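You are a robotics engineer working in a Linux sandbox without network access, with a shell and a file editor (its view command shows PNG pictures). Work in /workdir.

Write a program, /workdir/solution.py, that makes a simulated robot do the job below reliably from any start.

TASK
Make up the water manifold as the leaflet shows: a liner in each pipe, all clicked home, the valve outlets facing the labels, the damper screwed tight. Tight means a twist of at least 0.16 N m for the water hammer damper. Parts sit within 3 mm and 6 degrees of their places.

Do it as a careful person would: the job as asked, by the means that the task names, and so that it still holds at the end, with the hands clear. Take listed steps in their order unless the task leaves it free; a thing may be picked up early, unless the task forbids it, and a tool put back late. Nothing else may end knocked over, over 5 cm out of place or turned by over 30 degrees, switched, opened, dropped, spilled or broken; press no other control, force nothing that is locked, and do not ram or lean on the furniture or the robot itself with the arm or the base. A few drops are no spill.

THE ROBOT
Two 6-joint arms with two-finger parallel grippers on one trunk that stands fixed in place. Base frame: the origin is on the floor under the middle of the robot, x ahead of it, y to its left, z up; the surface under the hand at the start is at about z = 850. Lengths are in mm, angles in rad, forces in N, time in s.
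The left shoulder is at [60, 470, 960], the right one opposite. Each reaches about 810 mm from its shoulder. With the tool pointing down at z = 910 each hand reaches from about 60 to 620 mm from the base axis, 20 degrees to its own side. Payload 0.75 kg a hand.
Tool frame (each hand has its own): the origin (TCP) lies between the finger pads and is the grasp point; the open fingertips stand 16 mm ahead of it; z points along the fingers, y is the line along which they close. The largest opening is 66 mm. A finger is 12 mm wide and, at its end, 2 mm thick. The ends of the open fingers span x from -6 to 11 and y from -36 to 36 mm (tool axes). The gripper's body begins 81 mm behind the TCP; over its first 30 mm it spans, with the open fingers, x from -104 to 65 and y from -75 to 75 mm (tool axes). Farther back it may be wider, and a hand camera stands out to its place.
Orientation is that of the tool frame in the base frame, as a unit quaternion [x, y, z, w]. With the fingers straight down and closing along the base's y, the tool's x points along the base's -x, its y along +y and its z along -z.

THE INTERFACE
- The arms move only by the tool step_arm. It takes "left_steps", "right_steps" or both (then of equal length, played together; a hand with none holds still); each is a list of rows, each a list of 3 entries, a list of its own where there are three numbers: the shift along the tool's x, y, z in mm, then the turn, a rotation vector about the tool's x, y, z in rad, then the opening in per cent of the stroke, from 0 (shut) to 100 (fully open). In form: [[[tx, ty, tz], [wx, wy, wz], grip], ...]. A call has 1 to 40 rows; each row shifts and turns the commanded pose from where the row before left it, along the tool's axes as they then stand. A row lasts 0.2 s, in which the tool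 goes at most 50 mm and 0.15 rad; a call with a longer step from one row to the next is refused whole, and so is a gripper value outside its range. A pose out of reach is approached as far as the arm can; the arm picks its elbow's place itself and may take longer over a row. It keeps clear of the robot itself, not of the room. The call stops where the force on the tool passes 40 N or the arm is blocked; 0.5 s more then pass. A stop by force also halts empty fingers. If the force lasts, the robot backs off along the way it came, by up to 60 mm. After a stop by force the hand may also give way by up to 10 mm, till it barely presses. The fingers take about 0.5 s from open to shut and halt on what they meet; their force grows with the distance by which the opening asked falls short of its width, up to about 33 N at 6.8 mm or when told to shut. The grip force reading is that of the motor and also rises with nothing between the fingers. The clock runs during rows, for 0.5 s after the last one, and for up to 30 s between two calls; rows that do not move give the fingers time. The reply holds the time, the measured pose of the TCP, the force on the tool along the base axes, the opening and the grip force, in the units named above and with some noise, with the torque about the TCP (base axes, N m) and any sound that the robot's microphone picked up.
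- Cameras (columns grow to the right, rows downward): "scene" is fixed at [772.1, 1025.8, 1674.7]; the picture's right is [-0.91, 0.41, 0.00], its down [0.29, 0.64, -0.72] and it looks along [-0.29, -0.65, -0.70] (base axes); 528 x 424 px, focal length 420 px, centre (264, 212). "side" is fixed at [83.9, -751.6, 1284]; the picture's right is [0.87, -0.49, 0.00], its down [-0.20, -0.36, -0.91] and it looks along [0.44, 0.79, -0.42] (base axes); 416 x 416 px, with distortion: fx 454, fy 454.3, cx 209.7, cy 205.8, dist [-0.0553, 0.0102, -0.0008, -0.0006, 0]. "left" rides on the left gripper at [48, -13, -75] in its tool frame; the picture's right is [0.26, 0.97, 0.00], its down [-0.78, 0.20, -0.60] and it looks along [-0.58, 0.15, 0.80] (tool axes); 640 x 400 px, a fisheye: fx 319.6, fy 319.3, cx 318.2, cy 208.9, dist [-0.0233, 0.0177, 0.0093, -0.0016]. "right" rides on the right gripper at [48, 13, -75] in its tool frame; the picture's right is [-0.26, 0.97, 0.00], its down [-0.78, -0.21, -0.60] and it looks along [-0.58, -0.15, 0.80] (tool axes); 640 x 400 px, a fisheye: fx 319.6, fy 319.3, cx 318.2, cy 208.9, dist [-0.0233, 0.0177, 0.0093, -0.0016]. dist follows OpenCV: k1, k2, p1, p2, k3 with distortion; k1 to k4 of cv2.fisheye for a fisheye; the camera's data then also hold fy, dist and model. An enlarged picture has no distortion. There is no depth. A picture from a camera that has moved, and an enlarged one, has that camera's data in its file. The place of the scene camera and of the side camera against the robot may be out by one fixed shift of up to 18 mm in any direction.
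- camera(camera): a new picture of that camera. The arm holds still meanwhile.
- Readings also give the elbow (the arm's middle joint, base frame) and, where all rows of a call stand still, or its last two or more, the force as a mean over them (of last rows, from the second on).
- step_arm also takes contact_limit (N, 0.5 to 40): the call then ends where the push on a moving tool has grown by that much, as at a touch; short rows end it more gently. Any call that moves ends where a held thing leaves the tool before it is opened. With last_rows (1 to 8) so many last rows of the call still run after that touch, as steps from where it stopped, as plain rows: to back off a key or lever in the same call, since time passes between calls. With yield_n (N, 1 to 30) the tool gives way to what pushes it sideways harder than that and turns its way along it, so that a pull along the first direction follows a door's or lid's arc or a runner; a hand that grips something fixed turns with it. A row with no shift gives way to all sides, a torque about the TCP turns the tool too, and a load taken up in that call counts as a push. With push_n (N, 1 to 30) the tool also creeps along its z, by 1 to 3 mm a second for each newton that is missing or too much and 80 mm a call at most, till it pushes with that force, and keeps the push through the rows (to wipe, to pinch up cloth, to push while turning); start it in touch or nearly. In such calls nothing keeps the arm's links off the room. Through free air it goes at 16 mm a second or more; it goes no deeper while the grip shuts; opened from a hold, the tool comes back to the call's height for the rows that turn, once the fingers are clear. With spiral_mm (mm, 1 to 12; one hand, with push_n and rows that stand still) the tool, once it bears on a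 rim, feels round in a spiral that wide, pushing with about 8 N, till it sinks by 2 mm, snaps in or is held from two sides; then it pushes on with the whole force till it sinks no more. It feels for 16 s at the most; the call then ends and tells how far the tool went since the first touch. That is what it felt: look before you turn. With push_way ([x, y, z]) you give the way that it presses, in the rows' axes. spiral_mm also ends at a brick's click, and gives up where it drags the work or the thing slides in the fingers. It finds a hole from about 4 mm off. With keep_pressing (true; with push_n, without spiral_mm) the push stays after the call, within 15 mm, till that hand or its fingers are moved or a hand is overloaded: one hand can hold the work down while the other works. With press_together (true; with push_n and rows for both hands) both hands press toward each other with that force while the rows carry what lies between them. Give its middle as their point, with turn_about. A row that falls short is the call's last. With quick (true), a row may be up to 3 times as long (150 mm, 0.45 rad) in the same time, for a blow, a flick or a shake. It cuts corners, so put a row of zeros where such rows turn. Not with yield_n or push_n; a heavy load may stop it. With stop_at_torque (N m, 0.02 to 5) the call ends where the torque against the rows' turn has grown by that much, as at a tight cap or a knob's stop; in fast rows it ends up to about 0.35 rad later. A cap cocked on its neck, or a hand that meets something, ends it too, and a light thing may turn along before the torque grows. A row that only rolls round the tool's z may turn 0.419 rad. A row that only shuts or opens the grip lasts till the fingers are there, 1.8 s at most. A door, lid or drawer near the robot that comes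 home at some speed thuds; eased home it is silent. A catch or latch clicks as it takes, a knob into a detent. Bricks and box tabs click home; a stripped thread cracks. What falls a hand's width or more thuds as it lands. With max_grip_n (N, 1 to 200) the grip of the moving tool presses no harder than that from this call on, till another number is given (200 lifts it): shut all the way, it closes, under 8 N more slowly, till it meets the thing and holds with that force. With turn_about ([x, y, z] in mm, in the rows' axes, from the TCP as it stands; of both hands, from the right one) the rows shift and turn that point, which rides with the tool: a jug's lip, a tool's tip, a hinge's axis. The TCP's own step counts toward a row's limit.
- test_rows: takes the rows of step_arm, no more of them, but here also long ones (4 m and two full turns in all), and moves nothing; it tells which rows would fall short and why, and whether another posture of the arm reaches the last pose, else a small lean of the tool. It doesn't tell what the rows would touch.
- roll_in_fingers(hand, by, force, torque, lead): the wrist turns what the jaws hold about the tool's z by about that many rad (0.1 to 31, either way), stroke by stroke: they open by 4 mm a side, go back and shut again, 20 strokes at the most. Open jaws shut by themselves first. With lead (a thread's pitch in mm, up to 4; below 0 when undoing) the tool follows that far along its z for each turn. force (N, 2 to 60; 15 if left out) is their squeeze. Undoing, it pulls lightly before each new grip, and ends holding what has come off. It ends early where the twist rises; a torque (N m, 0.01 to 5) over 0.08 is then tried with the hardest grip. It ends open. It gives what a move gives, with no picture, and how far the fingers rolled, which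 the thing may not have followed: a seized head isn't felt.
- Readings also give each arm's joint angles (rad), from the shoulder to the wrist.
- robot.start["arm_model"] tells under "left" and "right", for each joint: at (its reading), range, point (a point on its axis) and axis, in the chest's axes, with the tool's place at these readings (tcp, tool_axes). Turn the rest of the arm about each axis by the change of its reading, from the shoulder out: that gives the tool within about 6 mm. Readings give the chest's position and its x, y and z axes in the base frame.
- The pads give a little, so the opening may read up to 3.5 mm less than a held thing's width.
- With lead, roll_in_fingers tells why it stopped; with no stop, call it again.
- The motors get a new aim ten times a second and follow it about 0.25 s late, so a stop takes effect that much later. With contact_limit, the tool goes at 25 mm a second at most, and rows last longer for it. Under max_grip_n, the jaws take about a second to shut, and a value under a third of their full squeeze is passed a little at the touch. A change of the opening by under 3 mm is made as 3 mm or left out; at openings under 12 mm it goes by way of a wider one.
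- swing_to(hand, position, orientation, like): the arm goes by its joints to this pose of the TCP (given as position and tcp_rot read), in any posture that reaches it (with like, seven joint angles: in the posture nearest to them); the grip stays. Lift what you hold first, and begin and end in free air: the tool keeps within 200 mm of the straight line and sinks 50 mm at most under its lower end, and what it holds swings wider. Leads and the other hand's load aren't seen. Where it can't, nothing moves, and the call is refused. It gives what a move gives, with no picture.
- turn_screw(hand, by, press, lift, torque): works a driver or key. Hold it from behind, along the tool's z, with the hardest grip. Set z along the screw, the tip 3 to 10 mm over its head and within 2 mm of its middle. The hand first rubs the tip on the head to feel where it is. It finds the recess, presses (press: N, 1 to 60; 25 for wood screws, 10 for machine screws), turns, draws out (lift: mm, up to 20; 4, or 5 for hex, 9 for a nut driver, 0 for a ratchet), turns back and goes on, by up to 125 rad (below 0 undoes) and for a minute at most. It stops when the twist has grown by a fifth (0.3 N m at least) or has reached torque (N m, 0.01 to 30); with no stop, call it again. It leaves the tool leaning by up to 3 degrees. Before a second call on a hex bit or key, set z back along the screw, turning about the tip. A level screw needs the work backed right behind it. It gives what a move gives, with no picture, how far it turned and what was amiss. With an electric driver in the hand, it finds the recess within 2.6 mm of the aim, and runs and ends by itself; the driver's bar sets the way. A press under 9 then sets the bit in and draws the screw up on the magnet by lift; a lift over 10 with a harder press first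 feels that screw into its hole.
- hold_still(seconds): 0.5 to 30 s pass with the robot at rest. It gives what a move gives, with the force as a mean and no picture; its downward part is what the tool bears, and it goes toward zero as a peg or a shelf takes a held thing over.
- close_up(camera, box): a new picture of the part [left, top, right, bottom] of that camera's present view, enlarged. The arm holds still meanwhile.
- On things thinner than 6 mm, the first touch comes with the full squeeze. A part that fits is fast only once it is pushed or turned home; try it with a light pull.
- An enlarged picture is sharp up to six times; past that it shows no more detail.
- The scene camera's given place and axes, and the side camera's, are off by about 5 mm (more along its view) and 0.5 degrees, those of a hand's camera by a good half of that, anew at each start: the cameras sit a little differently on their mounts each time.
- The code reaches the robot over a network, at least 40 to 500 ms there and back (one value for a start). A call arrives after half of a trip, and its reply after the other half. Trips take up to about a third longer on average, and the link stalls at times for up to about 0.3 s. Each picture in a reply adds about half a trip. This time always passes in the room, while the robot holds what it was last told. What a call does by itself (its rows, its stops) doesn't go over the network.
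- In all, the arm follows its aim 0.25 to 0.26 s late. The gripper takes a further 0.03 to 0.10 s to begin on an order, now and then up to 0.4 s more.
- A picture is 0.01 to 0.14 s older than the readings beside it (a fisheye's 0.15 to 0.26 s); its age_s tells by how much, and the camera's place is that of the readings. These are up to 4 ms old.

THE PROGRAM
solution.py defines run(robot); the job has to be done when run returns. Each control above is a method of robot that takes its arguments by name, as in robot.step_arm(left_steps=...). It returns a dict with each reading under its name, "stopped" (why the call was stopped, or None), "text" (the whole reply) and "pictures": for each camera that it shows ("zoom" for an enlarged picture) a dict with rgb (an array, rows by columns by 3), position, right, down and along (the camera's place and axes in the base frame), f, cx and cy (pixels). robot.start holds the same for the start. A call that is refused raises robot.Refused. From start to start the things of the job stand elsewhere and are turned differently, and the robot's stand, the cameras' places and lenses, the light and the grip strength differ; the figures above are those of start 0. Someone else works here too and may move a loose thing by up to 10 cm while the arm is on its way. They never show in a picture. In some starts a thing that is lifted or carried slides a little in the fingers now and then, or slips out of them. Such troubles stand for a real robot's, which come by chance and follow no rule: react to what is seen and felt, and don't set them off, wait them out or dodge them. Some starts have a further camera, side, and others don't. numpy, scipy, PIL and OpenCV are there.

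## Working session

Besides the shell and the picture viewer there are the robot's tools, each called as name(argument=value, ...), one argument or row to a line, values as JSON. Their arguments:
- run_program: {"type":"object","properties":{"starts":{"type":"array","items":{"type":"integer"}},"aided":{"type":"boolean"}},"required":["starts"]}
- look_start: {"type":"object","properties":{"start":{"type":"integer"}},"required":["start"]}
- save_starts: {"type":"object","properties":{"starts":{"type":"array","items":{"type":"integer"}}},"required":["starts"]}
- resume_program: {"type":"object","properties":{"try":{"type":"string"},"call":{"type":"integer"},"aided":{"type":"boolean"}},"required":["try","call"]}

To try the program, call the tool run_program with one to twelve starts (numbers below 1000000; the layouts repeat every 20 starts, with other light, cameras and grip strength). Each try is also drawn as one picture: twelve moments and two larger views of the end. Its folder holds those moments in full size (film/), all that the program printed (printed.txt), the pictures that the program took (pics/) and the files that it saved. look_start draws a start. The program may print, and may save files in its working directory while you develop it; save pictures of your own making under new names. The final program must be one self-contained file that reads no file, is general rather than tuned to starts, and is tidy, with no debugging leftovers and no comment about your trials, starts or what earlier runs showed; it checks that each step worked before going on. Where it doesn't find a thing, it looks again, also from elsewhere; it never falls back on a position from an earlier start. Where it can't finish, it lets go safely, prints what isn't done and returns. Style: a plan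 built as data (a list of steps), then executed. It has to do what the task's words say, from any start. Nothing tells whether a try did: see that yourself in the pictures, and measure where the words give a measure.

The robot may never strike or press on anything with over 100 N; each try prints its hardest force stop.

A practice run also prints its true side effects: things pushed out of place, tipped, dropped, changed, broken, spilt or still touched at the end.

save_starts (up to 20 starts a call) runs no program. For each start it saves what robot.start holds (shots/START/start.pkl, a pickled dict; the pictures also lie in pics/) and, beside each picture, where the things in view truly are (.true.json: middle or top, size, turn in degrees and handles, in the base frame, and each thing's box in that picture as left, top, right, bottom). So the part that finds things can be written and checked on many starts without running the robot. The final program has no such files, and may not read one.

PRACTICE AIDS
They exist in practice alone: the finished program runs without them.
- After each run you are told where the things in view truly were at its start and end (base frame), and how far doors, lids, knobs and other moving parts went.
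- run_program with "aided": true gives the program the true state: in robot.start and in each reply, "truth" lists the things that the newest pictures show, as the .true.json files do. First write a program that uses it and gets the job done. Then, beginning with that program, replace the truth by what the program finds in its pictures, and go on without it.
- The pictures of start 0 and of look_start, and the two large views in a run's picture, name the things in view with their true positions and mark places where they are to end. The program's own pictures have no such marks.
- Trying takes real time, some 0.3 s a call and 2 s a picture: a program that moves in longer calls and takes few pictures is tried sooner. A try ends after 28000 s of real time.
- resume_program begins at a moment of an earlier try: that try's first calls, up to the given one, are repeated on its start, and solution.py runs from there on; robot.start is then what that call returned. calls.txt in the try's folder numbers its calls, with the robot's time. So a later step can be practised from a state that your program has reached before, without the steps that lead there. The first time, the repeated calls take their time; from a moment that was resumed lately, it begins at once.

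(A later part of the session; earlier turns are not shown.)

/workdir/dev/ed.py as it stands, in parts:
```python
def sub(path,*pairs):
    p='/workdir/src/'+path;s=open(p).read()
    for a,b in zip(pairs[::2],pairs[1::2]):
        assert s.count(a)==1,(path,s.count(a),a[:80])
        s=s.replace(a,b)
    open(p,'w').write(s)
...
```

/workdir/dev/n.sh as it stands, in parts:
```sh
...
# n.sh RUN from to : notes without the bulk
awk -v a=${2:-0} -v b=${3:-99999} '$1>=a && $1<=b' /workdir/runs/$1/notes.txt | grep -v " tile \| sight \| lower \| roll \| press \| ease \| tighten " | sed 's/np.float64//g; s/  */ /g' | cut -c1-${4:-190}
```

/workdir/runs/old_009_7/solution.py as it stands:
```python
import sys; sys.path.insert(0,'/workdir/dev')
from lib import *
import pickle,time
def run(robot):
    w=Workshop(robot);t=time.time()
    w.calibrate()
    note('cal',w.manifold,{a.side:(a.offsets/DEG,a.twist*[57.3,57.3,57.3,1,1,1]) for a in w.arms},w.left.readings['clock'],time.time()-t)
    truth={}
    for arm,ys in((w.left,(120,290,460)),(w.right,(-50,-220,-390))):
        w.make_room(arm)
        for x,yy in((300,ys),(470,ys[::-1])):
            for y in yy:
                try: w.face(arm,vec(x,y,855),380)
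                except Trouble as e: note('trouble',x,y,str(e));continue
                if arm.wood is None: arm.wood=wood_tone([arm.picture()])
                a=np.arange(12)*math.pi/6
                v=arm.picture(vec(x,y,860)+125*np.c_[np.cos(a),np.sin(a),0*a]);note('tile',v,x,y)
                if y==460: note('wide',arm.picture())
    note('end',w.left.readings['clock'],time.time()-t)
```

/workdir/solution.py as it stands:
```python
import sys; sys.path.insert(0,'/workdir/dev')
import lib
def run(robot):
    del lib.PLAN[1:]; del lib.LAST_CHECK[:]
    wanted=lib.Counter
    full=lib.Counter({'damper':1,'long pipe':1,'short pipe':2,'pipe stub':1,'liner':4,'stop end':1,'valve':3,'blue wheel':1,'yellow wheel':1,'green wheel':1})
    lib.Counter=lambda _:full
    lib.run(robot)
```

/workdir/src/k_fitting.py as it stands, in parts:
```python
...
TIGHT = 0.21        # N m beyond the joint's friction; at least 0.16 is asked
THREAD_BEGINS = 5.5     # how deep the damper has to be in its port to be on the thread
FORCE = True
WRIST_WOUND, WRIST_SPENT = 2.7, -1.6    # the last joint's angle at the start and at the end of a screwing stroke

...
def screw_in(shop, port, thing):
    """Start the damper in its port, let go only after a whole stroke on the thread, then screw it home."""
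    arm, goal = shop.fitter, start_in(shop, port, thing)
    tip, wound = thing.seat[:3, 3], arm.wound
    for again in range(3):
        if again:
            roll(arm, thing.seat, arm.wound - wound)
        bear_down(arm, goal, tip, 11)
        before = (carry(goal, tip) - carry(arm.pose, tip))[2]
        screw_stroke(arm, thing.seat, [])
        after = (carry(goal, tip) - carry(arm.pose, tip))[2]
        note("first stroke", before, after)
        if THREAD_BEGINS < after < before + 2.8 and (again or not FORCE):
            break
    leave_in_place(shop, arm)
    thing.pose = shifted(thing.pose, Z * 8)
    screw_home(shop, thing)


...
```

run_program(
  starts=[41,44,52,57],
  aided=true,
)

```text
start 41: the program ran to its end; ended at 387 s after 255 calls; force stops 0; side effects: none; picture: runs/039_start41/film.png
truly, at the start (base frame, mm): brass manifold middle [335.0, 180.0, 887.0], turned -90.0 degrees; pipe liner middle [471.0, 210.0, 863.0], turned 145.0 degrees; pipe liner middle [262.0, 250.0, 863.0], turned 155.0 degrees; pipe liner middle [441.0, 376.0, 863.0], turned -82.0 degrees; pipe liner middle [424.0, 166.0, 863.0], turned 63.0 degrees; short pipe middle [336.0, 452.0, 898.0], turned -88.0 degrees; appliance valve middle [399.0, -28.0, 862.0], turned 106.0 degrees; blue handwheel middle [425.0, 53.0, 861.0], turned -132.0 degrees; long pipe middle [380.0, 453.0, 920.0], turned -88.0 degrees; appliance valve middle [385.0, -321.0, 862.0], turned 121.0 degrees; green handwheel middle [260.0, -182.0, 861.0], turned 101.0 degrees; short pipe middle [292.0, 451.0, 898.0], turned -88.0 degrees; appliance valve middle [386.0, -192.0, 862.0], turned 54.0 degrees; yellow handwheel middle [249.0, -24.0, 861.0], turned 64.0 degrees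; pipe stub middle [428.0, 280.0, 857.0], turned -178.0 degrees; stop end middle [273.0, -373.0, 862.0], turned -143.0 degrees
truly, at the end (base frame, mm): brass manifold middle [333.0, 181.0, 887.0], turned -91.0 degrees; pipe liner middle [471.0, 210.0, 863.0], turned 145.0 degrees; pipe liner middle [262.0, 250.0, 863.0], turned 155.0 degrees; pipe liner middle [441.0, 376.0, 863.0], turned -82.0 degrees; pipe liner middle [424.0, 166.0, 863.0], turned 63.0 degrees; short pipe middle [336.0, 452.0, 898.0], turned -88.0 degrees; appliance valve middle [399.0, -28.0, 862.0], turned 106.0 degrees; blue handwheel middle [425.0, 53.0, 861.0], turned -132.0 degrees; long pipe middle [380.0, 453.0, 920.0], turned -88.0 degrees; appliance valve middle [385.0, -321.0, 862.0], turned 121.0 degrees; green handwheel middle [260.0, -182.0, 861.0], turned 101.0 degrees; short pipe middle [292.0, 451.0, 898.0], turned -88.0 degrees; appliance valve middle [386.0, -192.0, 862.0], turned 54.0 degrees; yellow handwheel middle [249.0, -24.0, 861.0], turned 64.0 degrees; pipe stub middle [428.0, 280.0, 857.0], turned -178.0 degrees; stop end middle [273.0, -373.0, 862.0], turned -143.0 degrees
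all steps are done

start 44: the program ran to its end; ended at 433 s after 287 calls; force stops 0; side effects: none; picture: runs/039_start44/film.png
truly, at the start (base frame, mm): brass manifold middle [435.0, 180.0, 887.0], turned -90.0 degrees; pipe liner middle [506.0, 120.0, 863.0], turned -66.0 degrees; pipe liner middle [341.0, 222.0, 863.0], turned 179.0 degrees; pipe liner middle [517.0, 83.0, 863.0], turned -141.0 degrees; pipe liner middle [359.0, 64.0, 863.0], turned -146.0 degrees; short pipe middle [452.0, 453.0, 898.0], turned -90.0 degrees; appliance valve middle [514.0, -294.0, 862.0], turned 157.0 degrees; blue handwheel middle [364.0, -92.0, 861.0], turned 72.0 degrees; long pipe middle [496.0, 453.0, 920.0], turned -90.0 degrees; appliance valve middle [461.0, -92.0, 862.0], turned 119.0 degrees; green handwheel middle [520.0, -92.0, 861.0], turned -128.0 degrees; short pipe middle [408.0, 453.0, 898.0], turned -90.0 degrees; appliance valve middle [436.0, -191.0, 881.0], turned -93.0 degrees; yellow handwheel middle [435.0, -24.0, 861.0], turned 74.0 degrees; pipe stub middle [522.0, 342.0, 857.0], turned 168.0 degrees; stop end middle [498.0, -176.0, 862.0], turned 94.0 degrees
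truly, at the end (base frame, mm): brass manifold middle [409.0, 207.0, 887.0], turned -89.0 degrees; pipe liner middle [506.0, 120.0, 863.0], turned -66.0 degrees; pipe liner middle [341.0, 222.0, 863.0], turned 179.0 degrees; pipe liner middle [517.0, 83.0, 863.0], turned -141.0 degrees; pipe liner middle [358.0, 64.0, 863.0], turned -146.0 degrees; short pipe middle [452.0, 453.0, 898.0], turned -90.0 degrees; appliance valve middle [514.0, -294.0, 862.0], turned 157.0 degrees; blue handwheel middle [364.0, -92.0, 861.0], turned 72.0 degrees; long pipe middle [496.0, 453.0, 920.0], turned -90.0 degrees; appliance valve middle [461.0, -92.0, 862.0], turned 119.0 degrees; green handwheel middle [520.0, -92.0, 861.0], turned -128.0 degrees; short pipe middle [408.0, 453.0, 898.0], turned -90.0 degrees; appliance valve middle [436.0, -191.0, 881.0], turned -93.0 degrees; yellow handwheel middle [435.0, -24.0, 861.0], turned 74.0 degrees; pipe stub middle [522.0, 342.0, 857.0], turned 168.0 degrees; stop end middle [498.0, -176.0, 862.0], turned 94.0 degrees
all steps are done

start 52: the program ran to its end; ended at 460 s after 273 calls; force stops 0; side effects: none; picture: runs/039_start52/film.png
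truly, at the start (base frame, mm): brass manifold middle [385.0, 130.0, 887.0], turned -90.0 degrees; pipe liner middle [285.0, 407.0, 863.0], turned 172.0 degrees; pipe liner middle [376.0, 350.0, 869.0], turned -91.0 degrees; pipe liner middle [294.0, 17.0, 863.0], turned 147.0 degrees; pipe liner middle [312.0, 215.0, 863.0], turned 108.0 degrees; short pipe middle [421.0, 406.0, 898.0], turned -91.0 degrees; appliance valve middle [472.0, -17.0, 862.0], turned 2.0 degrees; blue handwheel middle [477.0, 125.0, 861.0], turned 170.0 degrees; long pipe middle [465.0, 405.0, 920.0], turned -91.0 degrees; appliance valve middle [469.0, 55.0, 862.0], turned -126.0 degrees; green handwheel middle [307.0, -73.0, 861.0], turned -16.0 degrees; short pipe middle [377.0, 406.0, 898.0], turned -91.0 degrees; appliance valve middle [403.0, -382.0, 862.0], turned -171.0 degrees; yellow handwheel middle [483.0, 223.0, 861.0], turned 121.0 degrees; pipe stub middle [308.0, 295.0, 857.0], turned 15.0 degrees; stop end middle [468.0, -142.0, 862.0], turned -107.0 degrees
truly, at the end (base frame, mm): brass manifold middle [372.0, 147.0, 887.0], turned -95.0 degrees; pipe liner middle [285.0, 407.0, 863.0], turned 172.0 degrees; pipe liner middle [376.0, 350.0, 869.0], turned -91.0 degrees; pipe liner middle [294.0, 17.0, 863.0], turned 147.0 degrees; pipe liner middle [312.0, 215.0, 863.0], turned 108.0 degrees; short pipe middle [421.0, 406.0, 898.0], turned -91.0 degrees; appliance valve middle [472.0, -17.0, 862.0], turned 2.0 degrees; blue handwheel middle [477.0, 125.0, 861.0], turned 170.0 degrees; long pipe middle [465.0, 405.0, 920.0], turned -91.0 degrees; appliance valve middle [469.0, 55.0, 862.0], turned -126.0 degrees; green handwheel middle [307.0, -73.0, 861.0],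 turned -16.0 degrees; short pipe middle [377.0, 406.0, 898.0], turned -91.0 degrees; appliance valve middle [403.0, -382.0, 862.0], turned -171.0 degrees; yellow handwheel middle [483.0, 223.0, 861.0], turned 121.0 degrees; pipe stub middle [306.0, 297.0, 857.0], turned 110.0 degrees; stop end middle [468.0, -142.0, 862.0], turned -107.0 degrees
all steps are done

start 57: the program ran to its end; ended at 455 s after 275 calls; force stops 0; side effects: none; picture: runs/039_start57/film.png
truly, at the start (base frame, mm): brass manifold middle [385.0, 130.0, 887.0], turned -90.0 degrees; pipe liner middle [280.0, 339.0, 863.0], turned -80.0 degrees; pipe liner middle [625.0, 321.0, 863.0], turned -59.0 degrees; pipe liner middle [501.0, 170.0, 863.0], turned 40.0 degrees; pipe liner middle [470.0, 212.0, 863.0], turned -80.0 degrees; short pipe middle [419.0, 391.0, 898.0], turned -91.0 degrees; appliance valve middle [300.0, 193.0, 862.0], turned 83.0 degrees; blue handwheel middle [335.0, -425.0, 861.0], turned -165.0 degrees; long pipe middle [463.0, 390.0, 920.0], turned -91.0 degrees; appliance valve middle [442.0, -180.0, 862.0], turned 113.0 degrees; green handwheel middle [334.0, -219.0, 861.0], turned -96.0 degrees; short pipe middle [375.0, 392.0, 898.0], turned -91.0 degrees; appliance valve middle [333.0, -144.0, 862.0], turned 4.0 degrees; yellow handwheel middle [418.0, -105.0, 861.0], turned -110.0 degrees; pipe stub middle [485.0, 76.0, 857.0], turned 98.0 degrees; stop end middle [396.0, -263.0, 862.0], turned -102.0 degrees
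truly, at the end (base frame, mm): brass manifold middle [364.0, 146.0, 887.0], turned -94.0 degrees; pipe liner middle [280.0, 339.0, 863.0], turned -80.0 degrees; pipe liner middle [625.0, 321.0, 863.0], turned -59.0 degrees; pipe liner middle [501.0, 170.0, 863.0], turned 40.0 degrees; pipe liner middle [470.0, 212.0, 863.0], turned -80.0 degrees; short pipe middle [419.0, 391.0, 898.0], turned -91.0 degrees; appliance valve middle [289.0, 196.0, 862.0], turned 86.0 degrees; blue handwheel middle [335.0, -425.0, 861.0], turned -165.0 degrees; long pipe middle [463.0, 390.0, 920.0], turned -91.0 degrees; appliance valve middle [442.0, -180.0, 862.0], turned 113.0 degrees; green handwheel middle [334.0, -219.0, 861.0], turned -96.0 degrees; short pipe middle [375.0, 392.0, 898.0], turned -91.0 degrees; appliance valve middle [333.0, -144.0, 862.0], turned 4.0 degrees; yellow handwheel middle [418.0, -105.0, 861.0], turned -110.0 degrees; pipe stub middle [485.0, 76.0, 857.0], turned 98.0 degrees; stop end middle [396.0, -263.0, 862.0], turned -102.0 degrees
all steps are done
```

```bash
cd /workdir && cp built_034.py solution.py; for r in 039_start41 039_start44 039_start52 039_start57; do echo == $r; awk '/ target /{f=1} f' runs/$r/notes.txt | grep -v " tile \| sight \| lower " | awk '/ regrip /{n++; print; next} n==0' | sed 's/np.float64//g; s/  */ /g' | cut -c1-120; grep " drawn " runs/$r/notes.txt; done
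```

```text
== 039_start41
65 target view fit 0.75/103 [ 0.06 0.07 0. -0.12 -0.75 1.27]
78 press [ 0.25 0.49 -6.73] [0.1, -0.5, 7.0] -inf [-0.13 0.26 0.18]
79 press [ 0.26 0.31 -6.72] [4.7, -7.3, 14.5] -inf [-0.12 0.09 0.02]
80 roll 1.65 [337.73 57.05 994.6 ] [1.8, -3.1, 13.8] [-0.03, -0.2, 0.08] False
81 roll 0.75 [337.32 58.29 994.06] [5.6, -9.4, 12.9] [0.31, -0.02, 0.05] False
82 roll -0.15 [337.91 59.07 993.77] [4.6, -7.6, 9.8] [0.29, 0.04, 0.03] False
83 roll -1.06 [339.06 58.94 993.6 ] [-2.5, 1.9, 3.7] [-0.46, -0.25, 0.02] False
84 roll -1.96 [339.6 58.22 993.17] [3.6, -7.2, 11.1] [0.15, 0.32, 0.06] False
85 first stroke 6.72 8.40
86 press [-0.31 0.62 -7.39] [-4.1, 4.5, 10.3] -inf [0.21 0.11 0.26]
87 roll 1.66 [337.56 57.19 993.73] [5.8, -10.0, 16.7] [0.32, 0.27, 0.1] False
88 roll 0.75 [337.06 58.28 993.67] [1.2, -2.0, 7.9] [-0.29, -0.27, 0.05] False
89 roll -0.15 [337.64 59.26 993.18] [-2.1, -0.1, 7.3] [-0.25, -0.35, 0.05] False
90 roll -1.05 [339.13 59.33 993.02] [2.1, -5.5, 11.3] [-0.25, 0.01, 0.06] False
91 roll -1.95 [339.87 58.28 992.64] [1.5, -3.9, 11.7] [-0.09, -0.02, 0.03] False
92 first stroke 7.39 8.93
93 regrip view fit 0.95/108 damper [-0.21 -0.35 -1.79] [-0.21 -0.35 6.21]
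100 regrip view fit 0.96/105 damper [-1.31 -0.35 -1.18] [-1.52 -0.7 5.03]
107 regrip view fit 0.95/107 damper [ 0.13 0.26 -1.22] [-1.39 -0.44 3.81]
114 regrip view fit 0.96/103 damper [-0.3 -0.08 -1.17] [-1.69 -0.52 2.63]
121 regrip view fit 0.95/109 damper [ 0.15 0.1 -1.4 ] [-1.54 -0.41 1.23]
== 039_start44
81 target view fit 0.72/102 [ 0.01 0.03 0. -0.34 -0.65 0.42]
92 press [-0.19 0.59 -6.46] [11.1, -11.1, 8.4] -inf [-0.07 0.24 -0.01]
93 press [-0.06 0.38 -6.44] [9.0, -9.4, 9.1] -inf [-0.11 -0.01 -0.01]
94 roll 1.75 [426.66 82.82 989.35] [11.0, -10.1, 10.0] [0.4, 0.3, 0.05] False
95 roll 0.86 [426.18 82.73 988.99] [5.2, -5.0, 4.6] [0.04, 0.07, 0.03] False
96 roll -0.05 [426.21 82.79 988.65] [10.7, -9.8, 8.2] [0.09, 0.21, 0.05] False
97 roll -0.95 [426. 82.91 988.52] [8.8, -8.0, 3.4] [0.2, 0.37, 0.06] False
98 roll -1.85 [426.59 82.86 988.36] [4.4, -5.1, 1.5] [0.25, 0.27, 0.03] False
99 first stroke 6.44 7.74
100 press [-0.7 0.35 -6.7 ] [2.1, -2.2, 8.7] -inf [ 0. -0.24 0.16]
101 press [-0.73 0.57 -6.71] [-3.0, 4.2, 8.0] -inf [-0.02 -0.08 0.25]
102 press [-0.72 0.55 -6.7 ] [1.8, -2.5, 14.7] -inf [-0.02 -0.08 0.25]
103 roll 1.76 [426.35 82.74 989.11] [5.5, -4.1, 16.5] [0.1, 0.13, 0.04] False
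104 roll 0.86 [426.25 82.86 988.8 ] [1.5, -1.8, 16.3] [-0.1, -0.13, 0.07] False
105 roll -0.05 [426.18 83.22 988.56] [6.7, -5.9, 17.1] [0.2, 0.08, 0.07] False
106 roll -0.96 [426.49 83.04 988.17] [-1.6, 1.9, 9.8] [0.03, -0.2, 0.04] False
107 roll -1.85 [426.77 82.87 987.81] [4.8, -6.7, 16.0] [-0.02, 0.06, 0.06] False
108 first stroke 6.70 8.30
109 regrip view fit 0.92/107 damper [-1.49 -0.25 -2.36] [-1.49 -0.25 5.64]
116 regrip view fit 0.94/107 damper [-0.15 -0.08 -1.34] [-1.63 -0.33 4.3 ]
123 regrip view fit 0.92/108 damper [-0.05 -0.02 -1.08] [-1.68 -0.35 3.22]
130 regrip view fit 0.94/107 damper [-2.49 0.3 -1.22] [-4.17 -0.04 2. ]
137 regrip view fit 0.93/108 damper [-0.25 -0.55 -1.56] [-4.42 -0.6 0.44]
56 drawn [  0.     0.    -1.86  14.34 -19.35   0.  ]
67 drawn [ 0.    0.    0.04 -1.6   2.98  0.  ]
== 039_start52
70 target view fit 0.76/102 [ 0.03 0.07 0. -0.53 -0.11 0.9 ]
82 press [-0.57 -0.04 -4.02] [5.0, -8.2, 0.1] -inf [-0.19 0.14 0.31]
83 press [-0.7 0.49 -6.72] [0.2, -0.4, 1.3] -inf [0.05 0.22 0.15]
84 press [-0.7 0.4 -6.82] [-4.0, 6.0, 0.7] -inf [0.14 0.14 0.07]
85 press [-0.58 0.3 -6.92] [5.9, -9.2, 16.6] -inf [0.14 0.14 0.07]
86 roll 1.63 [368.57 25.37 985.8 ] [-2.7, 4.0, 6.6] [-0.13, -0.34, 0.06] False
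87 roll 0.73 [368.23 26.1 985.44] [5.1, -6.2, 10.8] [0.34, -0.03, 0.07] False
88 roll -0.16 [368.64 26.4 985.18] [-2.7, 4.5, 3.9] [-0.23, -0.22, 0.09] False
89 roll -1.07 [369.06 26.4 985.19] [-4.8, 5.2, 5.0] [-0.32, -0.19, 0.07] False
90 roll -1.97 [369.56 25.71 984.96] [4.9, -8.5, 13.5] [0.02, 0.07, 0.05] False
91 first stroke 6.92 8.01
92 press [-1.11 0.6 -7.3 ] [-0.2, -0.4, 11.8] -inf [0.13 0.15 0.64]
93 roll 1.64 [368.47 25.29 985.48] [6.1, -7.6, 15.0] [0.25, -0.02, 0.04] False
94 roll 0.74 [368.36 25.99 985.15] [-4.9, 6.3, 4.5] [-0.41, -0.15, 0.05] False
95 roll -0.16 [368.86 26.41 984.89] [-3.4, 4.9, 4.7] [-0.27, -0.14, 0.03] False
96 roll -1.05 [369.16 26.31 984.78] [-3.9, 4.8, 4.5] [-0.34, -0.34, 0.06] False
97 roll -1.95 [369.25 25.8 984.26] [1.7, -3.4, 9.1] [-0.32, -0.04, 0.01] False
98 first stroke 7.30 8.73
99 regrip view fit 0.96/106 damper [-1.56 0.45 -2.15] [-1.56 0.45 5.85]
106 regrip view fit 0.96/106 damper [-0.01 -0.1 -1.41] [-1.57 0.34 4.44]
113 regrip view fit 0.96/106 damper [-0.09 0.3 -1.2 ] [-1.66 0.65 3.24]
120 regrip view fit 0.96/103 damper [-1.11 -0.13 -1.13] [-2.77 0.52 2.1 ]
127 regrip view fit 0.96/106 damper [-0.26 0.17 -1.4 ] [-3.03 0.69 0.71]
56 drawn [ 0.    0.    3.9  -3.64 -0.79  0.  ]
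== 039_start57
70 target view fit 0.79/102 [ 0.06 0.06 0. -0.02 -0.39 1.25]
83 press [-0.54 0.32 -6.8 ] [8.4, -12.6, 5.3] -inf [0.42 0.24 0.45]
84 press [-0.44 0. -6.81] [8.7, -13.5, 8.8] -inf [ 0.17 -0.15 0.15]
85 press [-0.34 0.09 -6.7 ] [-2.8, 2.7, -0.1] -inf [ 0.08 -0.07 -0.09]
86 press [-0.34 0.09 -6.7 ] [-2.4, 0.9, 5.2] -inf [ 0.08 -0.07 -0.09]
87 press [-0.24 0.14 -6.72] [-4.1, 4.3, 11.1] -inf [ 0.18 0.01 -0.18]
88 roll 1.64 [370.75 24.32 989.03] [-0.3, 0.2, 11.4] [-0.19, 0.02, 0.05] False
89 roll 0.73 [370.86 24.62 988.81] [6.9, -10.0, 17.0] [-0.01, 0.09, 0.02] False
90 roll -0.16 [370.84 24.88 988.62] [7.2, -11.9, 16.0] [0.09, 0.26, 0.01] False
91 roll -1.06 [370.83 25.03 988.32] [2.2, -3.7, 9.7] [-0.32, 0.11, 0.04] False
92 roll -1.97 [371.13 24.91 987.91] [9.7, -15.8, 16.4] [0.15, 0.26, 0.02] False
93 first stroke 6.72 8.23
94 roll 1.64 [370.95 24.29 988.71] [1.9, -3.3, 14.2] [-0.26, -0.05, 0.05] False
95 roll 0.74 [370.64 24.72 988.22] [7.3, -11.3, 15.9] [0.0, 0.18, 0.06] False
96 roll -0.16 [370.74 24.91 987.91] [4.3, -6.1, 13.2] [-0.2, -0.07, 0.04] False
97 roll -1.06 [370.64 25.22 987.72] [5.2, -9.6, 11.3] [-0.03, 0.34, 0.05] False
98 roll -1.96 [370.83 25. 987.42] [1.3, -1.8, 8.1] [-0.49, 0.03, 0.05] False
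99 first stroke 7.14 8.72
100 regrip view fit 0.97/106 damper [-0.13 0.1 -1.72] [-0.13 0.1 6.28]
107 regrip view fit 0.96/109 damper [-0.08 -0.08 -1.2 ] [-0.21 0.02 5.07]
114 regrip view fit 0.97/107 damper [-1.42 0.1 -1.14] [-1.62 0.12 3.93]
121 regrip view fit 0.94/109 damper [-0.04 0.14 -1.31] [-1.66 0.26 2.61]
128 regrip view fit 0.97/108 damper [-1.36 0.38 -1.2 ] [-3.02 0.64 1.42]
56 drawn [ 0.    0.    4.79 -2.04 -0.9   0.  ]
```

```bash
cd /workdir && python3 - <<'E'
import sys; sys.path.insert(0,'dev')
from ed import *
sub('k_fitting.py',
'''THREAD_BEGINS = 5.5     # how deep the damper has to be in its port to be on the thread
FORCE = True
''','''ON_THREAD = 6.0     # the damper is at least this deep in its port once the thread has it
''',
'''        if THREAD_BEGINS < after < before + 2.8 and (again or not FORCE):
''','''        if ON_THREAD < after < before + 2.8:       # sinking by more than the thread's lead, it had hung on the rim
''')
E
python3 dev/build.py && python3 dev/unused.py solution.py; awk 'length>130' solution.py | wc -l; diff built_034.py solution.py; cp solution.py built_040.py
```

```text
2807 lines
unused def run
unused arg edges eye
unused arg edges eye
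long lines 0 130
0
2295a2296
> ON_THREAD = 6.0     # the damper is at least this deep in its port once the thread has it
2470,2471c2471,2472
< def press(arm, goal, tip, most, snaps):
<     """Push the tip (tool axes) straight down, harder by steps, till a further snap is heard; then ease off."""
---
> def bear_down(arm, goal, tip, most, snaps=math.inf):
>     """Push the tip (tool axes) straight down, harder by steps, up to that force or till a further snap is heard."""
2480a2482,2486
> 
> 
> def press(arm, goal, tip, most, snaps):
>     """Bear down till a further snap is heard; then ease off."""
>     bear_down(arm, goal, tip, most, snaps)
2593,2596c2599,2611
<     """Start the damper in its port, then screw it home."""
<     start_in(shop, port, thing)
<     screw_stroke(shop.fitter, thing.seat, [])
<     leave_in_place(shop, shop.fitter)
---
>     """Start the damper in its port, let go only after a whole stroke on the thread, then screw it home."""
>     arm, goal = shop.fitter, start_in(shop, port, thing)
>     tip, wound = thing.seat[:3, 3], arm.wound
>     for again in range(3):
>         if again:
>             roll(arm, thing.seat, arm.wound - wound)
>         bear_down(arm, goal, tip, 11)
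>         before = (carry(goal, tip) - carry(arm.pose, tip))[2]
>         screw_stroke(arm, thing.seat, [])
>         after = (carry(goal, tip) - carry(arm.pose, tip))[2]
>         if ON_THREAD < after < before + 2.8:       # sinking by more than the thread's lead, it had hung on the rim
>             break
>     leave_in_place(shop, arm)
2768a2784,2794
> def report(shop, todo):
>     """Print what is not done, and which parts look home though they were not heard to click or felt to be tight."""
>     unsure = [f"{thing.kind} on the {port} port" for port, stack in shop.stacks.items() for thing in stack if not thing.fast]
>     if todo:
>         print("not done: " + "; ".join(map(str, todo[:-len(LAST_CHECK)] or todo[:1])))
>     if unsure:
>         print("not known to be fast: " + "; ".join(unsure))
>     if not todo and not unsure:
>         print("all steps are done")
> 
> 
2780c2806
<     print("not done: " + "; ".join(map(str, todo[:-len(LAST_CHECK)] or todo[:1])) if todo else "all steps are done")
---
>     report(shop, todo)
```

run_program(
  starts=[60,61,62,63,64,65,66,67,68,69],
)

```text
start 60: the program ran to its end; ended at 1823 s after 1101 calls; force stops 0; side effects: none; picture: runs/040_start60/film.png
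truly, at the start (base frame, mm): brass manifold middle [319.0, 145.0, 887.0], turned -95.0 degrees; pipe liner middle [410.0, 156.0, 863.0], turned 29.0 degrees; pipe liner middle [405.0, 259.0, 863.0], turned -145.0 degrees; pipe liner middle [503.0, 159.0, 863.0], turned -51.0 degrees; pipe liner middle [464.0, 165.0, 863.0], turned 20.0 degrees; short pipe middle [352.0, 403.0, 898.0], turned -90.0 degrees; appliance valve middle [409.0, -61.0, 862.0], turned 99.0 degrees; blue handwheel middle [414.0, 95.0, 861.0], turned 179.0 degrees; long pipe middle [396.0, 403.0, 920.0], turned -90.0 degrees; appliance valve middle [282.0, -184.0, 862.0], turned 71.0 degrees; green handwheel middle [320.0, -373.0, 861.0], turned -109.0 degrees; short pipe middle [308.0, 403.0, 898.0], turned -90.0 degrees; appliance valve middle [376.0, -290.0, 862.0], turned 98.0 degrees; yellow handwheel middle [304.0, -86.0, 861.0], turned 0.0 degrees; pipe stub middle [418.0, 309.0, 857.0], turned 179.0 degrees; stop end middle [387.0, -374.0, 862.0], turned 106.0 degrees
truly, at the end (base frame, mm): brass manifold middle [321.0, 146.0, 887.0], turned -96.0 degrees; pipe liner middle [341.0, 265.0, 975.0], turned 134.0 degrees; pipe liner middle [324.0, 86.0, 949.0], turned -38.0 degrees; pipe liner middle [329.0, 146.0, 975.0], turned -36.0 degrees; pipe liner middle [335.0, 205.0, 1019.0], turned 61.0 degrees; short pipe middle [329.0, 146.0, 945.0], turned 170.0 degrees; appliance valve middle [321.0, 146.0, 997.0], turned -96.0 degrees; blue handwheel middle [341.0, 265.0, 1030.0], turned -91.0 degrees; long pipe middle [335.0, 205.0, 967.0], turned 113.0 degrees; appliance valve middle [333.0, 266.0, 997.0], turned -96.0 degrees; green handwheel middle [335.0, 205.0, 1074.0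], turned -124.0 degrees; short pipe middle [341.0, 265.0, 945.0], turned 136.0 degrees; appliance valve middle [327.0, 206.0, 1041.0], turned -96.0 degrees; yellow handwheel middle [329.0, 145.0, 1030.0], turned -15.0 degrees; pipe stub middle [324.0, 86.0, 932.0], turned 159.0 degrees; stop end middle [324.0, 86.0, 957.0], turned -87.0 degrees
stop end on the spare port: the stop end is not where it was seen
all steps are done

start 61: the program ran to its end; ended at 1554 s after 1166 calls; force stops 0; side effects: none; picture: runs/040_start61/film.png
truly, at the start (base frame, mm): brass manifold middle [335.0, 180.0, 887.0], turned -90.0 degrees; pipe liner middle [471.0, 210.0, 863.0], turned 145.0 degrees; pipe liner middle [262.0, 250.0, 863.0], turned 155.0 degrees; pipe liner middle [441.0, 375.0, 863.0], turned -82.0 degrees; pipe liner middle [424.0, 166.0, 863.0], turned 63.0 degrees; short pipe middle [336.0, 452.0, 898.0], turned -88.0 degrees; appliance valve middle [399.0, -28.0, 862.0], turned 106.0 degrees; blue handwheel middle [425.0, 53.0, 861.0], turned -132.0 degrees; long pipe middle [380.0, 453.0, 920.0], turned -88.0 degrees; appliance valve middle [385.0, -321.0, 862.0], turned 121.0 degrees; green handwheel middle [260.0, -182.0, 861.0], turned 100.0 degrees; short pipe middle [292.0, 451.0, 898.0], turned -88.0 degrees; appliance valve middle [386.0, -192.0, 862.0], turned 54.0 degrees; yellow handwheel middle [249.0, -24.0, 861.0], turned 64.0 degrees; pipe stub middle [428.0, 280.0, 857.0], turned -178.0 degrees; stop end middle [273.0, -373.0, 862.0], turned -143.0 degrees
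truly, at the end (base frame, mm): brass manifold middle [338.0, 181.0, 887.0], turned -91.0 degrees; pipe liner middle [348.0, 301.0, 975.0], turned -170.0 degrees; pipe liner middle [344.0, 121.0, 949.0], turned -150.0 degrees; pipe liner middle [347.0, 241.0, 1019.0], turned -67.0 degrees; pipe liner middle [345.0, 181.0, 975.0], turned -46.0 degrees; short pipe middle [346.0, 181.0, 945.0], turned -168.0 degrees; appliance valve middle [337.0, 181.0, 997.0], turned -92.0 degrees; blue handwheel middle [348.0, 301.0, 1030.0], turned 123.0 degrees; long pipe middle [347.0, 241.0, 967.0], turned 113.0 degrees; appliance valve middle [339.0, 241.0, 1041.0], turned -91.0 degrees; green handwheel middle [347.0, 241.0, 1074.0], turned -154.0 degrees; short pipe middle [348.0, 301.0, 945.0], turned 123.0 degrees; appliance valve middle [340.0, 301.0, 997.0], turned -92.0 degrees; yellow handwheel middle [346.0, 181.0, 1030.0], turned 80.0 degrees; pipe stub middle [344.0, 121.0, 932.0], turned -2.0 degrees; stop end middle [344.0, 121.0, 957.0], turned 14.0 degrees
short pipe on the dishes port: the short pipe was not yet home
liner on the dishes port: the liner met the rim
all steps are done

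start 62: the program ran to its end; ended at 1659 s after 1260 calls; force stops 0; side effects: none; picture: runs/040_start62/film.png
truly, at the start (base frame, mm): brass manifold middle [365.0, 204.0, 887.0], turned -87.0 degrees; pipe liner middle [466.0, 215.0, 863.0], turned 64.0 degrees; pipe liner middle [462.0, 267.0, 863.0], turned 113.0 degrees; pipe liner middle [309.0, 532.0, 863.0], turned 42.0 degrees; pipe liner middle [277.0, 154.0, 863.0], turned -20.0 degrees; short pipe middle [430.0, 475.0, 898.0], turned -97.0 degrees; appliance valve middle [410.0, -154.0, 862.0], turned -14.0 degrees; blue handwheel middle [340.0, -129.0, 861.0], turned 72.0 degrees; long pipe middle [473.0, 470.0, 920.0], turned -97.0 degrees; appliance valve middle [344.0, -22.0, 862.0], turned -48.0 degrees; green handwheel middle [424.0, -229.0, 861.0], turned 20.0 degrees; short pipe middle [386.0, 481.0, 898.0], turned -97.0 degrees; appliance valve middle [413.0, -79.0, 862.0], turned -20.0 degrees; yellow handwheel middle [320.0, -313.0, 861.0], turned -59.0 degrees; pipe stub middle [340.0, 398.0, 857.0], turned -99.0 degrees; stop end middle [456.0, 26.0, 862.0], turned 178.0 degrees
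truly, at the end (base frame, mm): brass manifold middle [365.0, 204.0, 887.0], turned -87.0 degrees; pipe liner middle [373.0, 205.0, 975.0], turned 31.0 degrees; pipe liner middle [367.0, 324.0, 975.0], turned 87.0 degrees; pipe liner middle [376.0, 144.0, 949.0], turned -148.0 degrees; pipe liner middle [370.0, 264.0, 1019.0], turned 72.0 degrees; short pipe middle [367.0, 324.0, 945.0], turned -129.0 degrees; appliance valve middle [365.0, 204.0, 997.0], turned -87.0 degrees; blue handwheel middle [367.0, 323.0, 1030.0], turned 86.0 degrees; long pipe middle [370.0, 264.0, 967.0], turned -67.0 degrees; appliance valve middle [361.0, 264.0, 1041.0], turned -87.0 degrees; green handwheel middle [369.0, 264.0, 1074.0], turned 154.0 degrees; short pipe middle [373.0, 204.0, 945.0], turned -6.0 degrees; appliance valve middle [359.0, 323.0, 998.0], turned -88.0 degrees; yellow handwheel middle [373.0, 204.0, 1030.0], turned 32.0 degrees; pipe stub middle [376.0, 144.0, 932.0], turned -111.0 degrees; stop end middle [376.0, 144.0, 957.0], turned 10.0 degrees
pipe stub on the spare port: a finger met something beside the pipe stub
pipe stub on the spare port: a finger met something beside the pipe stub
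all steps are done

start 63: the program ran to its end; ended at 1638 s after 1310 calls; force stops 0; side effects: none; picture: runs/040_start63/film.png
truly, at the start (base frame, mm): brass manifold middle [435.0, 232.0, 887.0], turned -89.0 degrees; pipe liner middle [542.0, 445.0, 863.0], turned -81.0 degrees; pipe liner middle [340.0, 206.0, 863.0], turned 66.0 degrees; pipe liner middle [514.0, 327.0, 863.0], turned -107.0 degrees; pipe liner middle [356.0, 301.0, 863.0], turned -66.0 degrees; short pipe middle [448.0, 492.0, 898.0], turned -94.0 degrees; appliance valve middle [447.0, -8.0, 862.0], turned -165.0 degrees; blue handwheel middle [375.0, -15.0, 861.0], turned -37.0 degrees; long pipe middle [492.0, 489.0, 920.0], turned -94.0 degrees; appliance valve middle [514.0, -40.0, 862.0], turned -139.0 degrees; green handwheel middle [499.0, -154.0, 861.0], turned 147.0 degrees; short pipe middle [404.0, 495.0, 898.0], turned -94.0 degrees; appliance valve middle [466.0, -224.0, 862.0], turned -61.0 degrees; yellow handwheel middle [371.0, -99.0, 861.0], turned 178.0 degrees; pipe stub middle [541.0, 510.0, 857.0], turned -97.0 degrees; stop end middle [429.0, -135.0, 862.0], turned 100.0 degrees
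truly, at the end (base frame, mm): brass manifold middle [429.0, 232.0, 887.0], turned -91.0 degrees; pipe liner middle [439.0, 352.0, 975.0], turned -179.0 degrees; pipe liner middle [438.0, 292.0, 1019.0], turned 80.0 degrees; pipe liner middle [437.0, 172.0, 949.0], turned 162.0 degrees; pipe liner middle [438.0, 232.0, 975.0], turned 41.0 degrees; short pipe middle [439.0, 352.0, 945.0], turned -21.0 degrees; appliance valve middle [430.0, 292.0, 1041.0], turned -90.0 degrees; blue handwheel middle [439.0, 352.0, 1030.0], turned -37.0 degrees; long pipe middle [438.0, 292.0, 967.0], turned -76.0 degrees; appliance valve middle [429.0, 232.0, 997.0], turned -91.0 degrees; green handwheel middle [438.0, 292.0, 1074.0], turned -153.0 degrees; short pipe middle [437.0, 232.0, 945.0], turned -158.0 degrees; appliance valve middle [431.0, 352.0, 997.0], turned -91.0 degrees; yellow handwheel middle [437.0, 232.0, 1030.0], turned 162.0 degrees; pipe stub middle [437.0, 172.0, 932.0], turned -119.0 degrees; stop end middle [437.0, 172.0, 957.0], turned 30.0 degrees
pipe stub on the spare port: a finger met something beside the pipe stub
all steps are done

start 64: the program ran to its end; ended at 1770 s after 1206 calls; force stops 0; side effects: none; picture: runs/040_start64/film.png
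truly, at the start (base frame, mm): brass manifold middle [435.0, 180.0, 887.0], turned -90.0 degrees; pipe liner middle [506.0, 120.0, 863.0], turned -66.0 degrees; pipe liner middle [341.0, 222.0, 863.0], turned 179.0 degrees; pipe liner middle [517.0, 83.0, 863.0], turned -141.0 degrees; pipe liner middle [359.0, 64.0, 863.0], turned -146.0 degrees; short pipe middle [452.0, 453.0, 898.0], turned -90.0 degrees; appliance valve middle [514.0, -294.0, 862.0], turned 157.0 degrees; blue handwheel middle [364.0, -92.0, 861.0], turned 72.0 degrees; long pipe middle [496.0, 453.0, 920.0], turned -90.0 degrees; appliance valve middle [461.0, -92.0, 862.0], turned 119.0 degrees; green handwheel middle [520.0, -92.0, 861.0], turned -128.0 degrees; short pipe middle [408.0, 453.0, 898.0], turned -90.0 degrees; appliance valve middle [436.0, -191.0, 881.0], turned -93.0 degrees; yellow handwheel middle [435.0, -24.0, 861.0], turned 74.0 degrees; pipe stub middle [522.0, 342.0, 857.0], turned 168.0 degrees; stop end middle [498.0, -176.0, 862.0], turned 94.0 degrees
truly, at the end (base frame, mm): brass manifold middle [413.0, 208.0, 887.0], turned -86.0 degrees; pipe liner middle [421.0, 208.0, 975.0], turned 75.0 degrees; pipe liner middle [411.0, 328.0, 975.0], turned -61.0 degrees; pipe liner middle [426.0, 148.0, 949.0], turned -153.0 degrees; pipe liner middle [416.0, 268.0, 1019.0], turned -159.0 degrees; short pipe middle [421.0, 208.0, 945.0], turned -111.0 degrees; appliance valve middle [408.0, 267.0, 1041.0], turned -86.0 degrees; blue handwheel middle [411.0, 328.0, 1030.0], turned 88.0 degrees; long pipe middle [416.0, 268.0, 967.0], turned -90.0 degrees; appliance valve middle [403.0, 327.0, 997.0], turned -86.0 degrees; green handwheel middle [416.0, 268.0,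 1074.0], turned 11.0 degrees; short pipe middle [412.0, 328.0, 945.0], turned 130.0 degrees; appliance valve middle [413.0, 207.0, 998.0], turned -86.0 degrees; yellow handwheel middle [421.0, 208.0, 1030.0], turned 0.0 degrees; pipe stub middle [426.0, 148.0, 932.0], turned 90.0 degrees; stop end middle [426.0, 148.0, 957.0], turned -149.0 degrees
all steps are done

start 65: the program ran to its end; ended at 1674 s after 1176 calls; force stops 0; side effects: none; picture: runs/040_start65/film.png
truly, at the start (base frame, mm): brass manifold middle [349.0, 144.0, 887.0], turned -89.0 degrees; pipe liner middle [437.0, 268.0, 863.0], turned 146.0 degrees; pipe liner middle [263.0, 162.0, 863.0], turned -147.0 degrees; pipe liner middle [428.0, 203.0, 863.0], turned -176.0 degrees; pipe liner middle [441.0, 361.0, 863.0], turned -88.0 degrees; short pipe middle [352.0, 403.0, 898.0], turned -90.0 degrees; appliance valve middle [250.0, 106.0, 862.0], turned 101.0 degrees; blue handwheel middle [387.0, -121.0, 861.0], turned -178.0 degrees; long pipe middle [396.0, 403.0, 920.0], turned -90.0 degrees; appliance valve middle [274.0, -147.0, 862.0], turned 70.0 degrees; green handwheel middle [402.0, -195.0, 861.0], turned -44.0 degrees; short pipe middle [308.0, 403.0, 898.0], turned -90.0 degrees; appliance valve middle [385.0, -351.0, 862.0], turned 146.0 degrees; yellow handwheel middle [436.0, 15.0, 861.0], turned -93.0 degrees; pipe stub middle [257.0, 439.0, 857.0], turned 171.0 degrees; stop end middle [280.0, -391.0, 862.0], turned -26.0 degrees
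truly, at the end (base frame, mm): brass manifold middle [346.0, 144.0, 887.0], turned -90.0 degrees; pipe liner middle [356.0, 264.0, 975.0], turned -163.0 degrees; pipe liner middle [355.0, 204.0, 1019.0], turned -11.0 degrees; pipe liner middle [354.0, 84.0, 949.0], turned 73.0 degrees; pipe liner middle [354.0, 144.0, 975.0], turned -145.0 degrees; short pipe middle [354.0, 144.0, 945.0], turned -174.0 degrees; appliance valve middle [346.0, 144.0, 997.0], turned -90.0 degrees; blue handwheel middle [355.0, 264.0, 1030.0], turned -178.0 degrees; long pipe middle [355.0, 204.0, 967.0], turned 0.0 degrees; appliance valve middle [346.0, 204.0, 1041.0], turned -90.0 degrees; green handwheel middle [354.0, 205.0, 1074.0], turned -148.0 degrees; short pipe middle [355.0, 264.0, 945.0], turned 97.0 degrees; appliance valve middle [347.0, 264.0, 997.0], turned -91.0 degrees; yellow handwheel middle [354.0, 144.0, 1030.0], turned -123.0 degrees; pipe stub middle [354.0, 84.0, 932.0], turned -97.0 degrees; stop end middle [354.0, 84.0, 957.0], turned 15.0 degrees
valve on the sink port: the right hand was stopped on its way
all steps are done

start 66: the program ran to its end; ended at 1543 s after 1212 calls; force stops 0; side effects: none; picture: runs/040_start66/film.png
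truly, at the start (base frame, mm): brass manifold middle [335.0, 230.0, 887.0], turned -90.0 degrees; pipe liner middle [232.0, 298.0, 863.0], turned -48.0 degrees; pipe liner middle [418.0, 157.0, 863.0], turned 158.0 degrees; pipe liner middle [431.0, 320.0, 863.0], turned 124.0 degrees; pipe liner middle [245.0, 370.0, 863.0], turned 20.0 degrees; short pipe middle [352.0, 503.0, 898.0], turned -90.0 degrees; appliance valve middle [367.0, -1.0, 862.0], turned 147.0 degrees; blue handwheel middle [273.0, -294.0, 861.0], turned -154.0 degrees; long pipe middle [396.0, 503.0, 920.0], turned -90.0 degrees; appliance valve middle [430.0, 85.0, 862.0], turned -61.0 degrees; green handwheel middle [368.0, -265.0, 861.0], turned -64.0 degrees; short pipe middle [308.0, 503.0, 898.0], turned -90.0 degrees; appliance valve middle [265.0, -66.0, 862.0], turned 26.0 degrees; yellow handwheel middle [425.0, 265.0, 861.0], turned 19.0 degrees; pipe stub middle [444.0, 459.0, 857.0], turned -88.0 degrees; stop end middle [426.0, -169.0, 862.0], turned -78.0 degrees
truly, at the end (base frame, mm): brass manifold middle [334.0, 230.0, 887.0], turned -90.0 degrees; pipe liner middle [342.0, 290.0, 1019.0], turned 0.0 degrees; pipe liner middle [341.0, 170.0, 949.0], turned 66.0 degrees; pipe liner middle [343.0, 350.0, 975.0], turned 140.0 degrees; pipe liner middle [342.0, 230.0, 975.0], turned 68.0 degrees; short pipe middle [342.0, 230.0, 945.0], turned -29.0 degrees; appliance valve middle [333.0, 230.0, 997.0], turned -90.0 degrees; blue handwheel middle [342.0, 350.0, 1030.0], turned -124.0 degrees; long pipe middle [342.0, 290.0, 967.0], turned -69.0 degrees; appliance valve middle [333.0, 290.0, 1041.0], turned -90.0 degrees; green handwheel middle [341.0, 290.0, 1074.0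], turned 56.0 degrees; short pipe middle [342.0, 350.0, 945.0], turned 99.0 degrees; appliance valve middle [334.0, 350.0, 997.0], turned -91.0 degrees; yellow handwheel middle [341.0, 230.0, 1030.0], turned -71.0 degrees; pipe stub middle [341.0, 170.0, 932.0], turned -16.0 degrees; stop end middle [341.0, 170.0, 957.0], turned 15.0 degrees
stop end on the spare port: the stop end met the rim
all steps are done

start 67: the program ran to its end; ended at 1900 s after 1209 calls; force stops 0; side effects: none; picture: runs/040_start67/film.png
truly, at the start (base frame, mm): brass manifold middle [335.0, 130.0, 887.0], turned -90.0 degrees; pipe liner middle [259.0, 170.0, 863.0], turned -87.0 degrees; pipe liner middle [425.0, 305.0, 856.0], turned -169.0 degrees; pipe liner middle [409.0, 91.0, 863.0], turned -43.0 degrees; pipe liner middle [255.0, 240.0, 863.0], turned -48.0 degrees; short pipe middle [374.0, 405.0, 898.0], turned -80.0 degrees; appliance valve middle [359.0, -81.0, 862.0], turned 89.0 degrees; blue handwheel middle [308.0, -152.0, 861.0], turned 79.0 degrees; long pipe middle [418.0, 413.0, 920.0], turned -80.0 degrees; appliance valve middle [407.0, -150.0, 862.0], turned 105.0 degrees; green handwheel middle [309.0, -427.0, 861.0], turned 68.0 degrees; short pipe middle [331.0, 398.0, 898.0], turned -80.0 degrees; appliance valve middle [399.0, -216.0, 881.0], turned -46.0 degrees; yellow handwheel middle [245.0, 51.0, 861.0], turned 31.0 degrees; pipe stub middle [428.0, 191.0, 857.0], turned -146.0 degrees; stop end middle [244.0, -148.0, 862.0], turned -122.0 degrees
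truly, at the end (base frame, mm): brass manifold middle [332.0, 130.0, 887.0], turned -91.0 degrees; pipe liner middle [340.0, 131.0, 975.0], turned 64.0 degrees; pipe liner middle [339.0, 70.0, 949.0], turned -2.0 degrees; pipe liner middle [341.0, 190.0, 1019.0], turned 107.0 degrees; pipe liner middle [342.0, 250.0, 975.0], turned 61.0 degrees; short pipe middle [340.0, 130.0, 945.0], turned -10.0 degrees; appliance valve middle [334.0, 250.0, 997.0], turned -92.0 degrees; blue handwheel middle [342.0, 250.0, 1030.0], turned 108.0 degrees; long pipe middle [341.0, 190.0, 967.0], turned -75.0 degrees; appliance valve middle [333.0, 190.0, 1041.0], turned -91.0 degrees; green handwheel middle [341.0, 190.0, 1074.0], turned -7.0 degrees; short pipe middle [342.0, 250.0, 945.0], turned 52.0 degrees; appliance valve middle [332.0, 130.0, 997.0], turned -91.0 degrees; yellow handwheel middle [340.0, 130.0, 1030.0], turned 136.0 degrees; pipe stub middle [339.0, 70.0, 932.0], turned -164.0 degrees; stop end middle [339.0, 70.0, 957.0], turned 12.0 degrees
valve on the washer port: the valve is not where it was seen
all steps are done

start 68: the program ran to its end; ended at 2267 s after 1221 calls; force stops 0; side effects: none; picture: runs/040_start68/film.png
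truly, at the start (base frame, mm): brass manifold middle [335.0, 80.0, 887.0], turned -90.0 degrees; pipe liner middle [327.0, 283.0, 863.0], turned 50.0 degrees; pipe liner middle [229.0, 216.0, 863.0], turned 159.0 degrees; pipe liner middle [443.0, 359.0, 863.0], turned 168.0 degrees; pipe liner middle [422.0, 235.0, 863.0], turned -8.0 degrees; short pipe middle [347.0, 361.0, 898.0], turned -97.0 degrees; appliance valve middle [304.0, -169.0, 881.0], turned -49.0 degrees; blue handwheel middle [424.0, -81.0, 861.0], turned 92.0 degrees; long pipe middle [391.0, 355.0, 920.0], turned -97.0 degrees; appliance valve middle [390.0, -164.0, 862.0], turned 63.0 degrees; green handwheel middle [269.0, -253.0, 861.0], turned 81.0 degrees; short pipe middle [303.0, 367.0, 898.0], turned -97.0 degrees; appliance valve middle [353.0, -269.0, 862.0], turned -161.0 degrees; yellow handwheel middle [426.0, -12.0, 861.0], turned 38.0 degrees; pipe stub middle [436.0, 150.0, 857.0], turned 110.0 degrees; stop end middle [420.0, -305.0, 862.0], turned -135.0 degrees
truly, at the end (base frame, mm): brass manifold middle [335.0, 80.0, 887.0], turned -90.0 degrees; pipe liner middle [343.0, 20.0, 949.0], turned -20.0 degrees; pipe liner middle [342.0, 140.0, 1019.0], turned -126.0 degrees; pipe liner middle [343.0, 80.0, 975.0], turned 150.0 degrees; pipe liner middle [343.0, 200.0, 975.0], turned 6.0 degrees; short pipe middle [343.0, 80.0, 945.0], turned -132.0 degrees; appliance valve middle [335.0, 80.0, 997.0], turned -90.0 degrees; blue handwheel middle [343.0, 200.0, 1030.0], turned 17.0 degrees; long pipe middle [343.0, 140.0, 967.0], turned -69.0 degrees; appliance valve middle [335.0, 200.0, 997.0], turned -90.0 degrees; green handwheel middle [342.0, 140.0, 1074.0],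 turned 54.0 degrees; short pipe middle [343.0, 200.0, 945.0], turned 124.0 degrees; appliance valve middle [334.0, 140.0, 1041.0], turned -90.0 degrees; yellow handwheel middle [343.0, 80.0, 1030.0], turned 60.0 degrees; pipe stub middle [343.0, 20.0, 932.0], turned -105.0 degrees; stop end middle [343.0, 20.0, 957.0], turned -42.0 degrees
damper on the damper port: the right hand was stopped on its way
valve on the sink port: the valve is not where it was seen
all steps are done

start 69: the program ran to its end; ended at 1387 s after 1098 calls; force stops 0; side effects: none; picture: runs/040_start69/film.png
truly, at the start (base frame, mm): brass manifold middle [335.0, 130.0, 887.0], turned -90.0 degrees; pipe liner middle [440.0, 190.0, 863.0], turned -72.0 degrees; pipe liner middle [433.0, 63.0, 863.0], turned -161.0 degrees; pipe liner middle [257.0, 188.0, 863.0], turned -77.0 degrees; pipe liner middle [353.0, 433.0, 863.0], turned 114.0 degrees; short pipe middle [352.0, 403.0, 898.0], turned -90.0 degrees; appliance valve middle [243.0, 60.0, 862.0], turned 96.0 degrees; blue handwheel middle [324.0, -103.0, 861.0], turned -13.0 degrees; long pipe middle [396.0, 403.0, 920.0], turned -90.0 degrees; appliance valve middle [412.0, -95.0, 862.0], turned -23.0 degrees; green handwheel middle [261.0, -201.0, 861.0], turned 169.0 degrees; short pipe middle [308.0, 403.0, 898.0], turned -90.0 degrees; appliance valve middle [309.0, -390.0, 862.0], turned 159.0 degrees; yellow handwheel middle [254.0, -82.0, 861.0], turned 123.0 degrees; pipe stub middle [439.0, 346.0, 857.0], turned -6.0 degrees; stop end middle [419.0, -194.0, 862.0], turned -13.0 degrees
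truly, at the end (base frame, mm): brass manifold middle [332.0, 132.0, 887.0], turned -91.0 degrees; pipe liner middle [342.0, 251.0, 975.0], turned -103.0 degrees; pipe liner middle [341.0, 192.0, 1019.0], turned -129.0 degrees; pipe liner middle [340.0, 132.0, 975.0], turned -3.0 degrees; pipe liner middle [340.0, 72.0, 949.0], turned -156.0 degrees; short pipe middle [340.0, 132.0, 945.0], turned -48.0 degrees; appliance valve middle [333.0, 252.0, 997.0], turned -91.0 degrees; blue handwheel middle [341.0, 251.0, 1030.0], turned -13.0 degrees; long pipe middle [341.0, 192.0, 967.0], turned -68.0 degrees; appliance valve middle [332.0, 192.0, 1041.0], turned -91.0 degrees; green handwheel middle [340.0, 191.0, 1074.0], turned 64.0 degrees; short pipe middle [342.0, 252.0, 945.0], turned -155.0 degrees; appliance valve middle [332.0, 132.0, 997.0], turned -92.0 degrees; yellow handwheel middle [340.0, 131.0, 1030.0], turned 122.0 degrees; pipe stub middle [340.0, 72.0, 932.0], turned 83.0 degrees; stop end middle [340.0, 72.0, 957.0], turned -165.0 degrees
all steps are done
```

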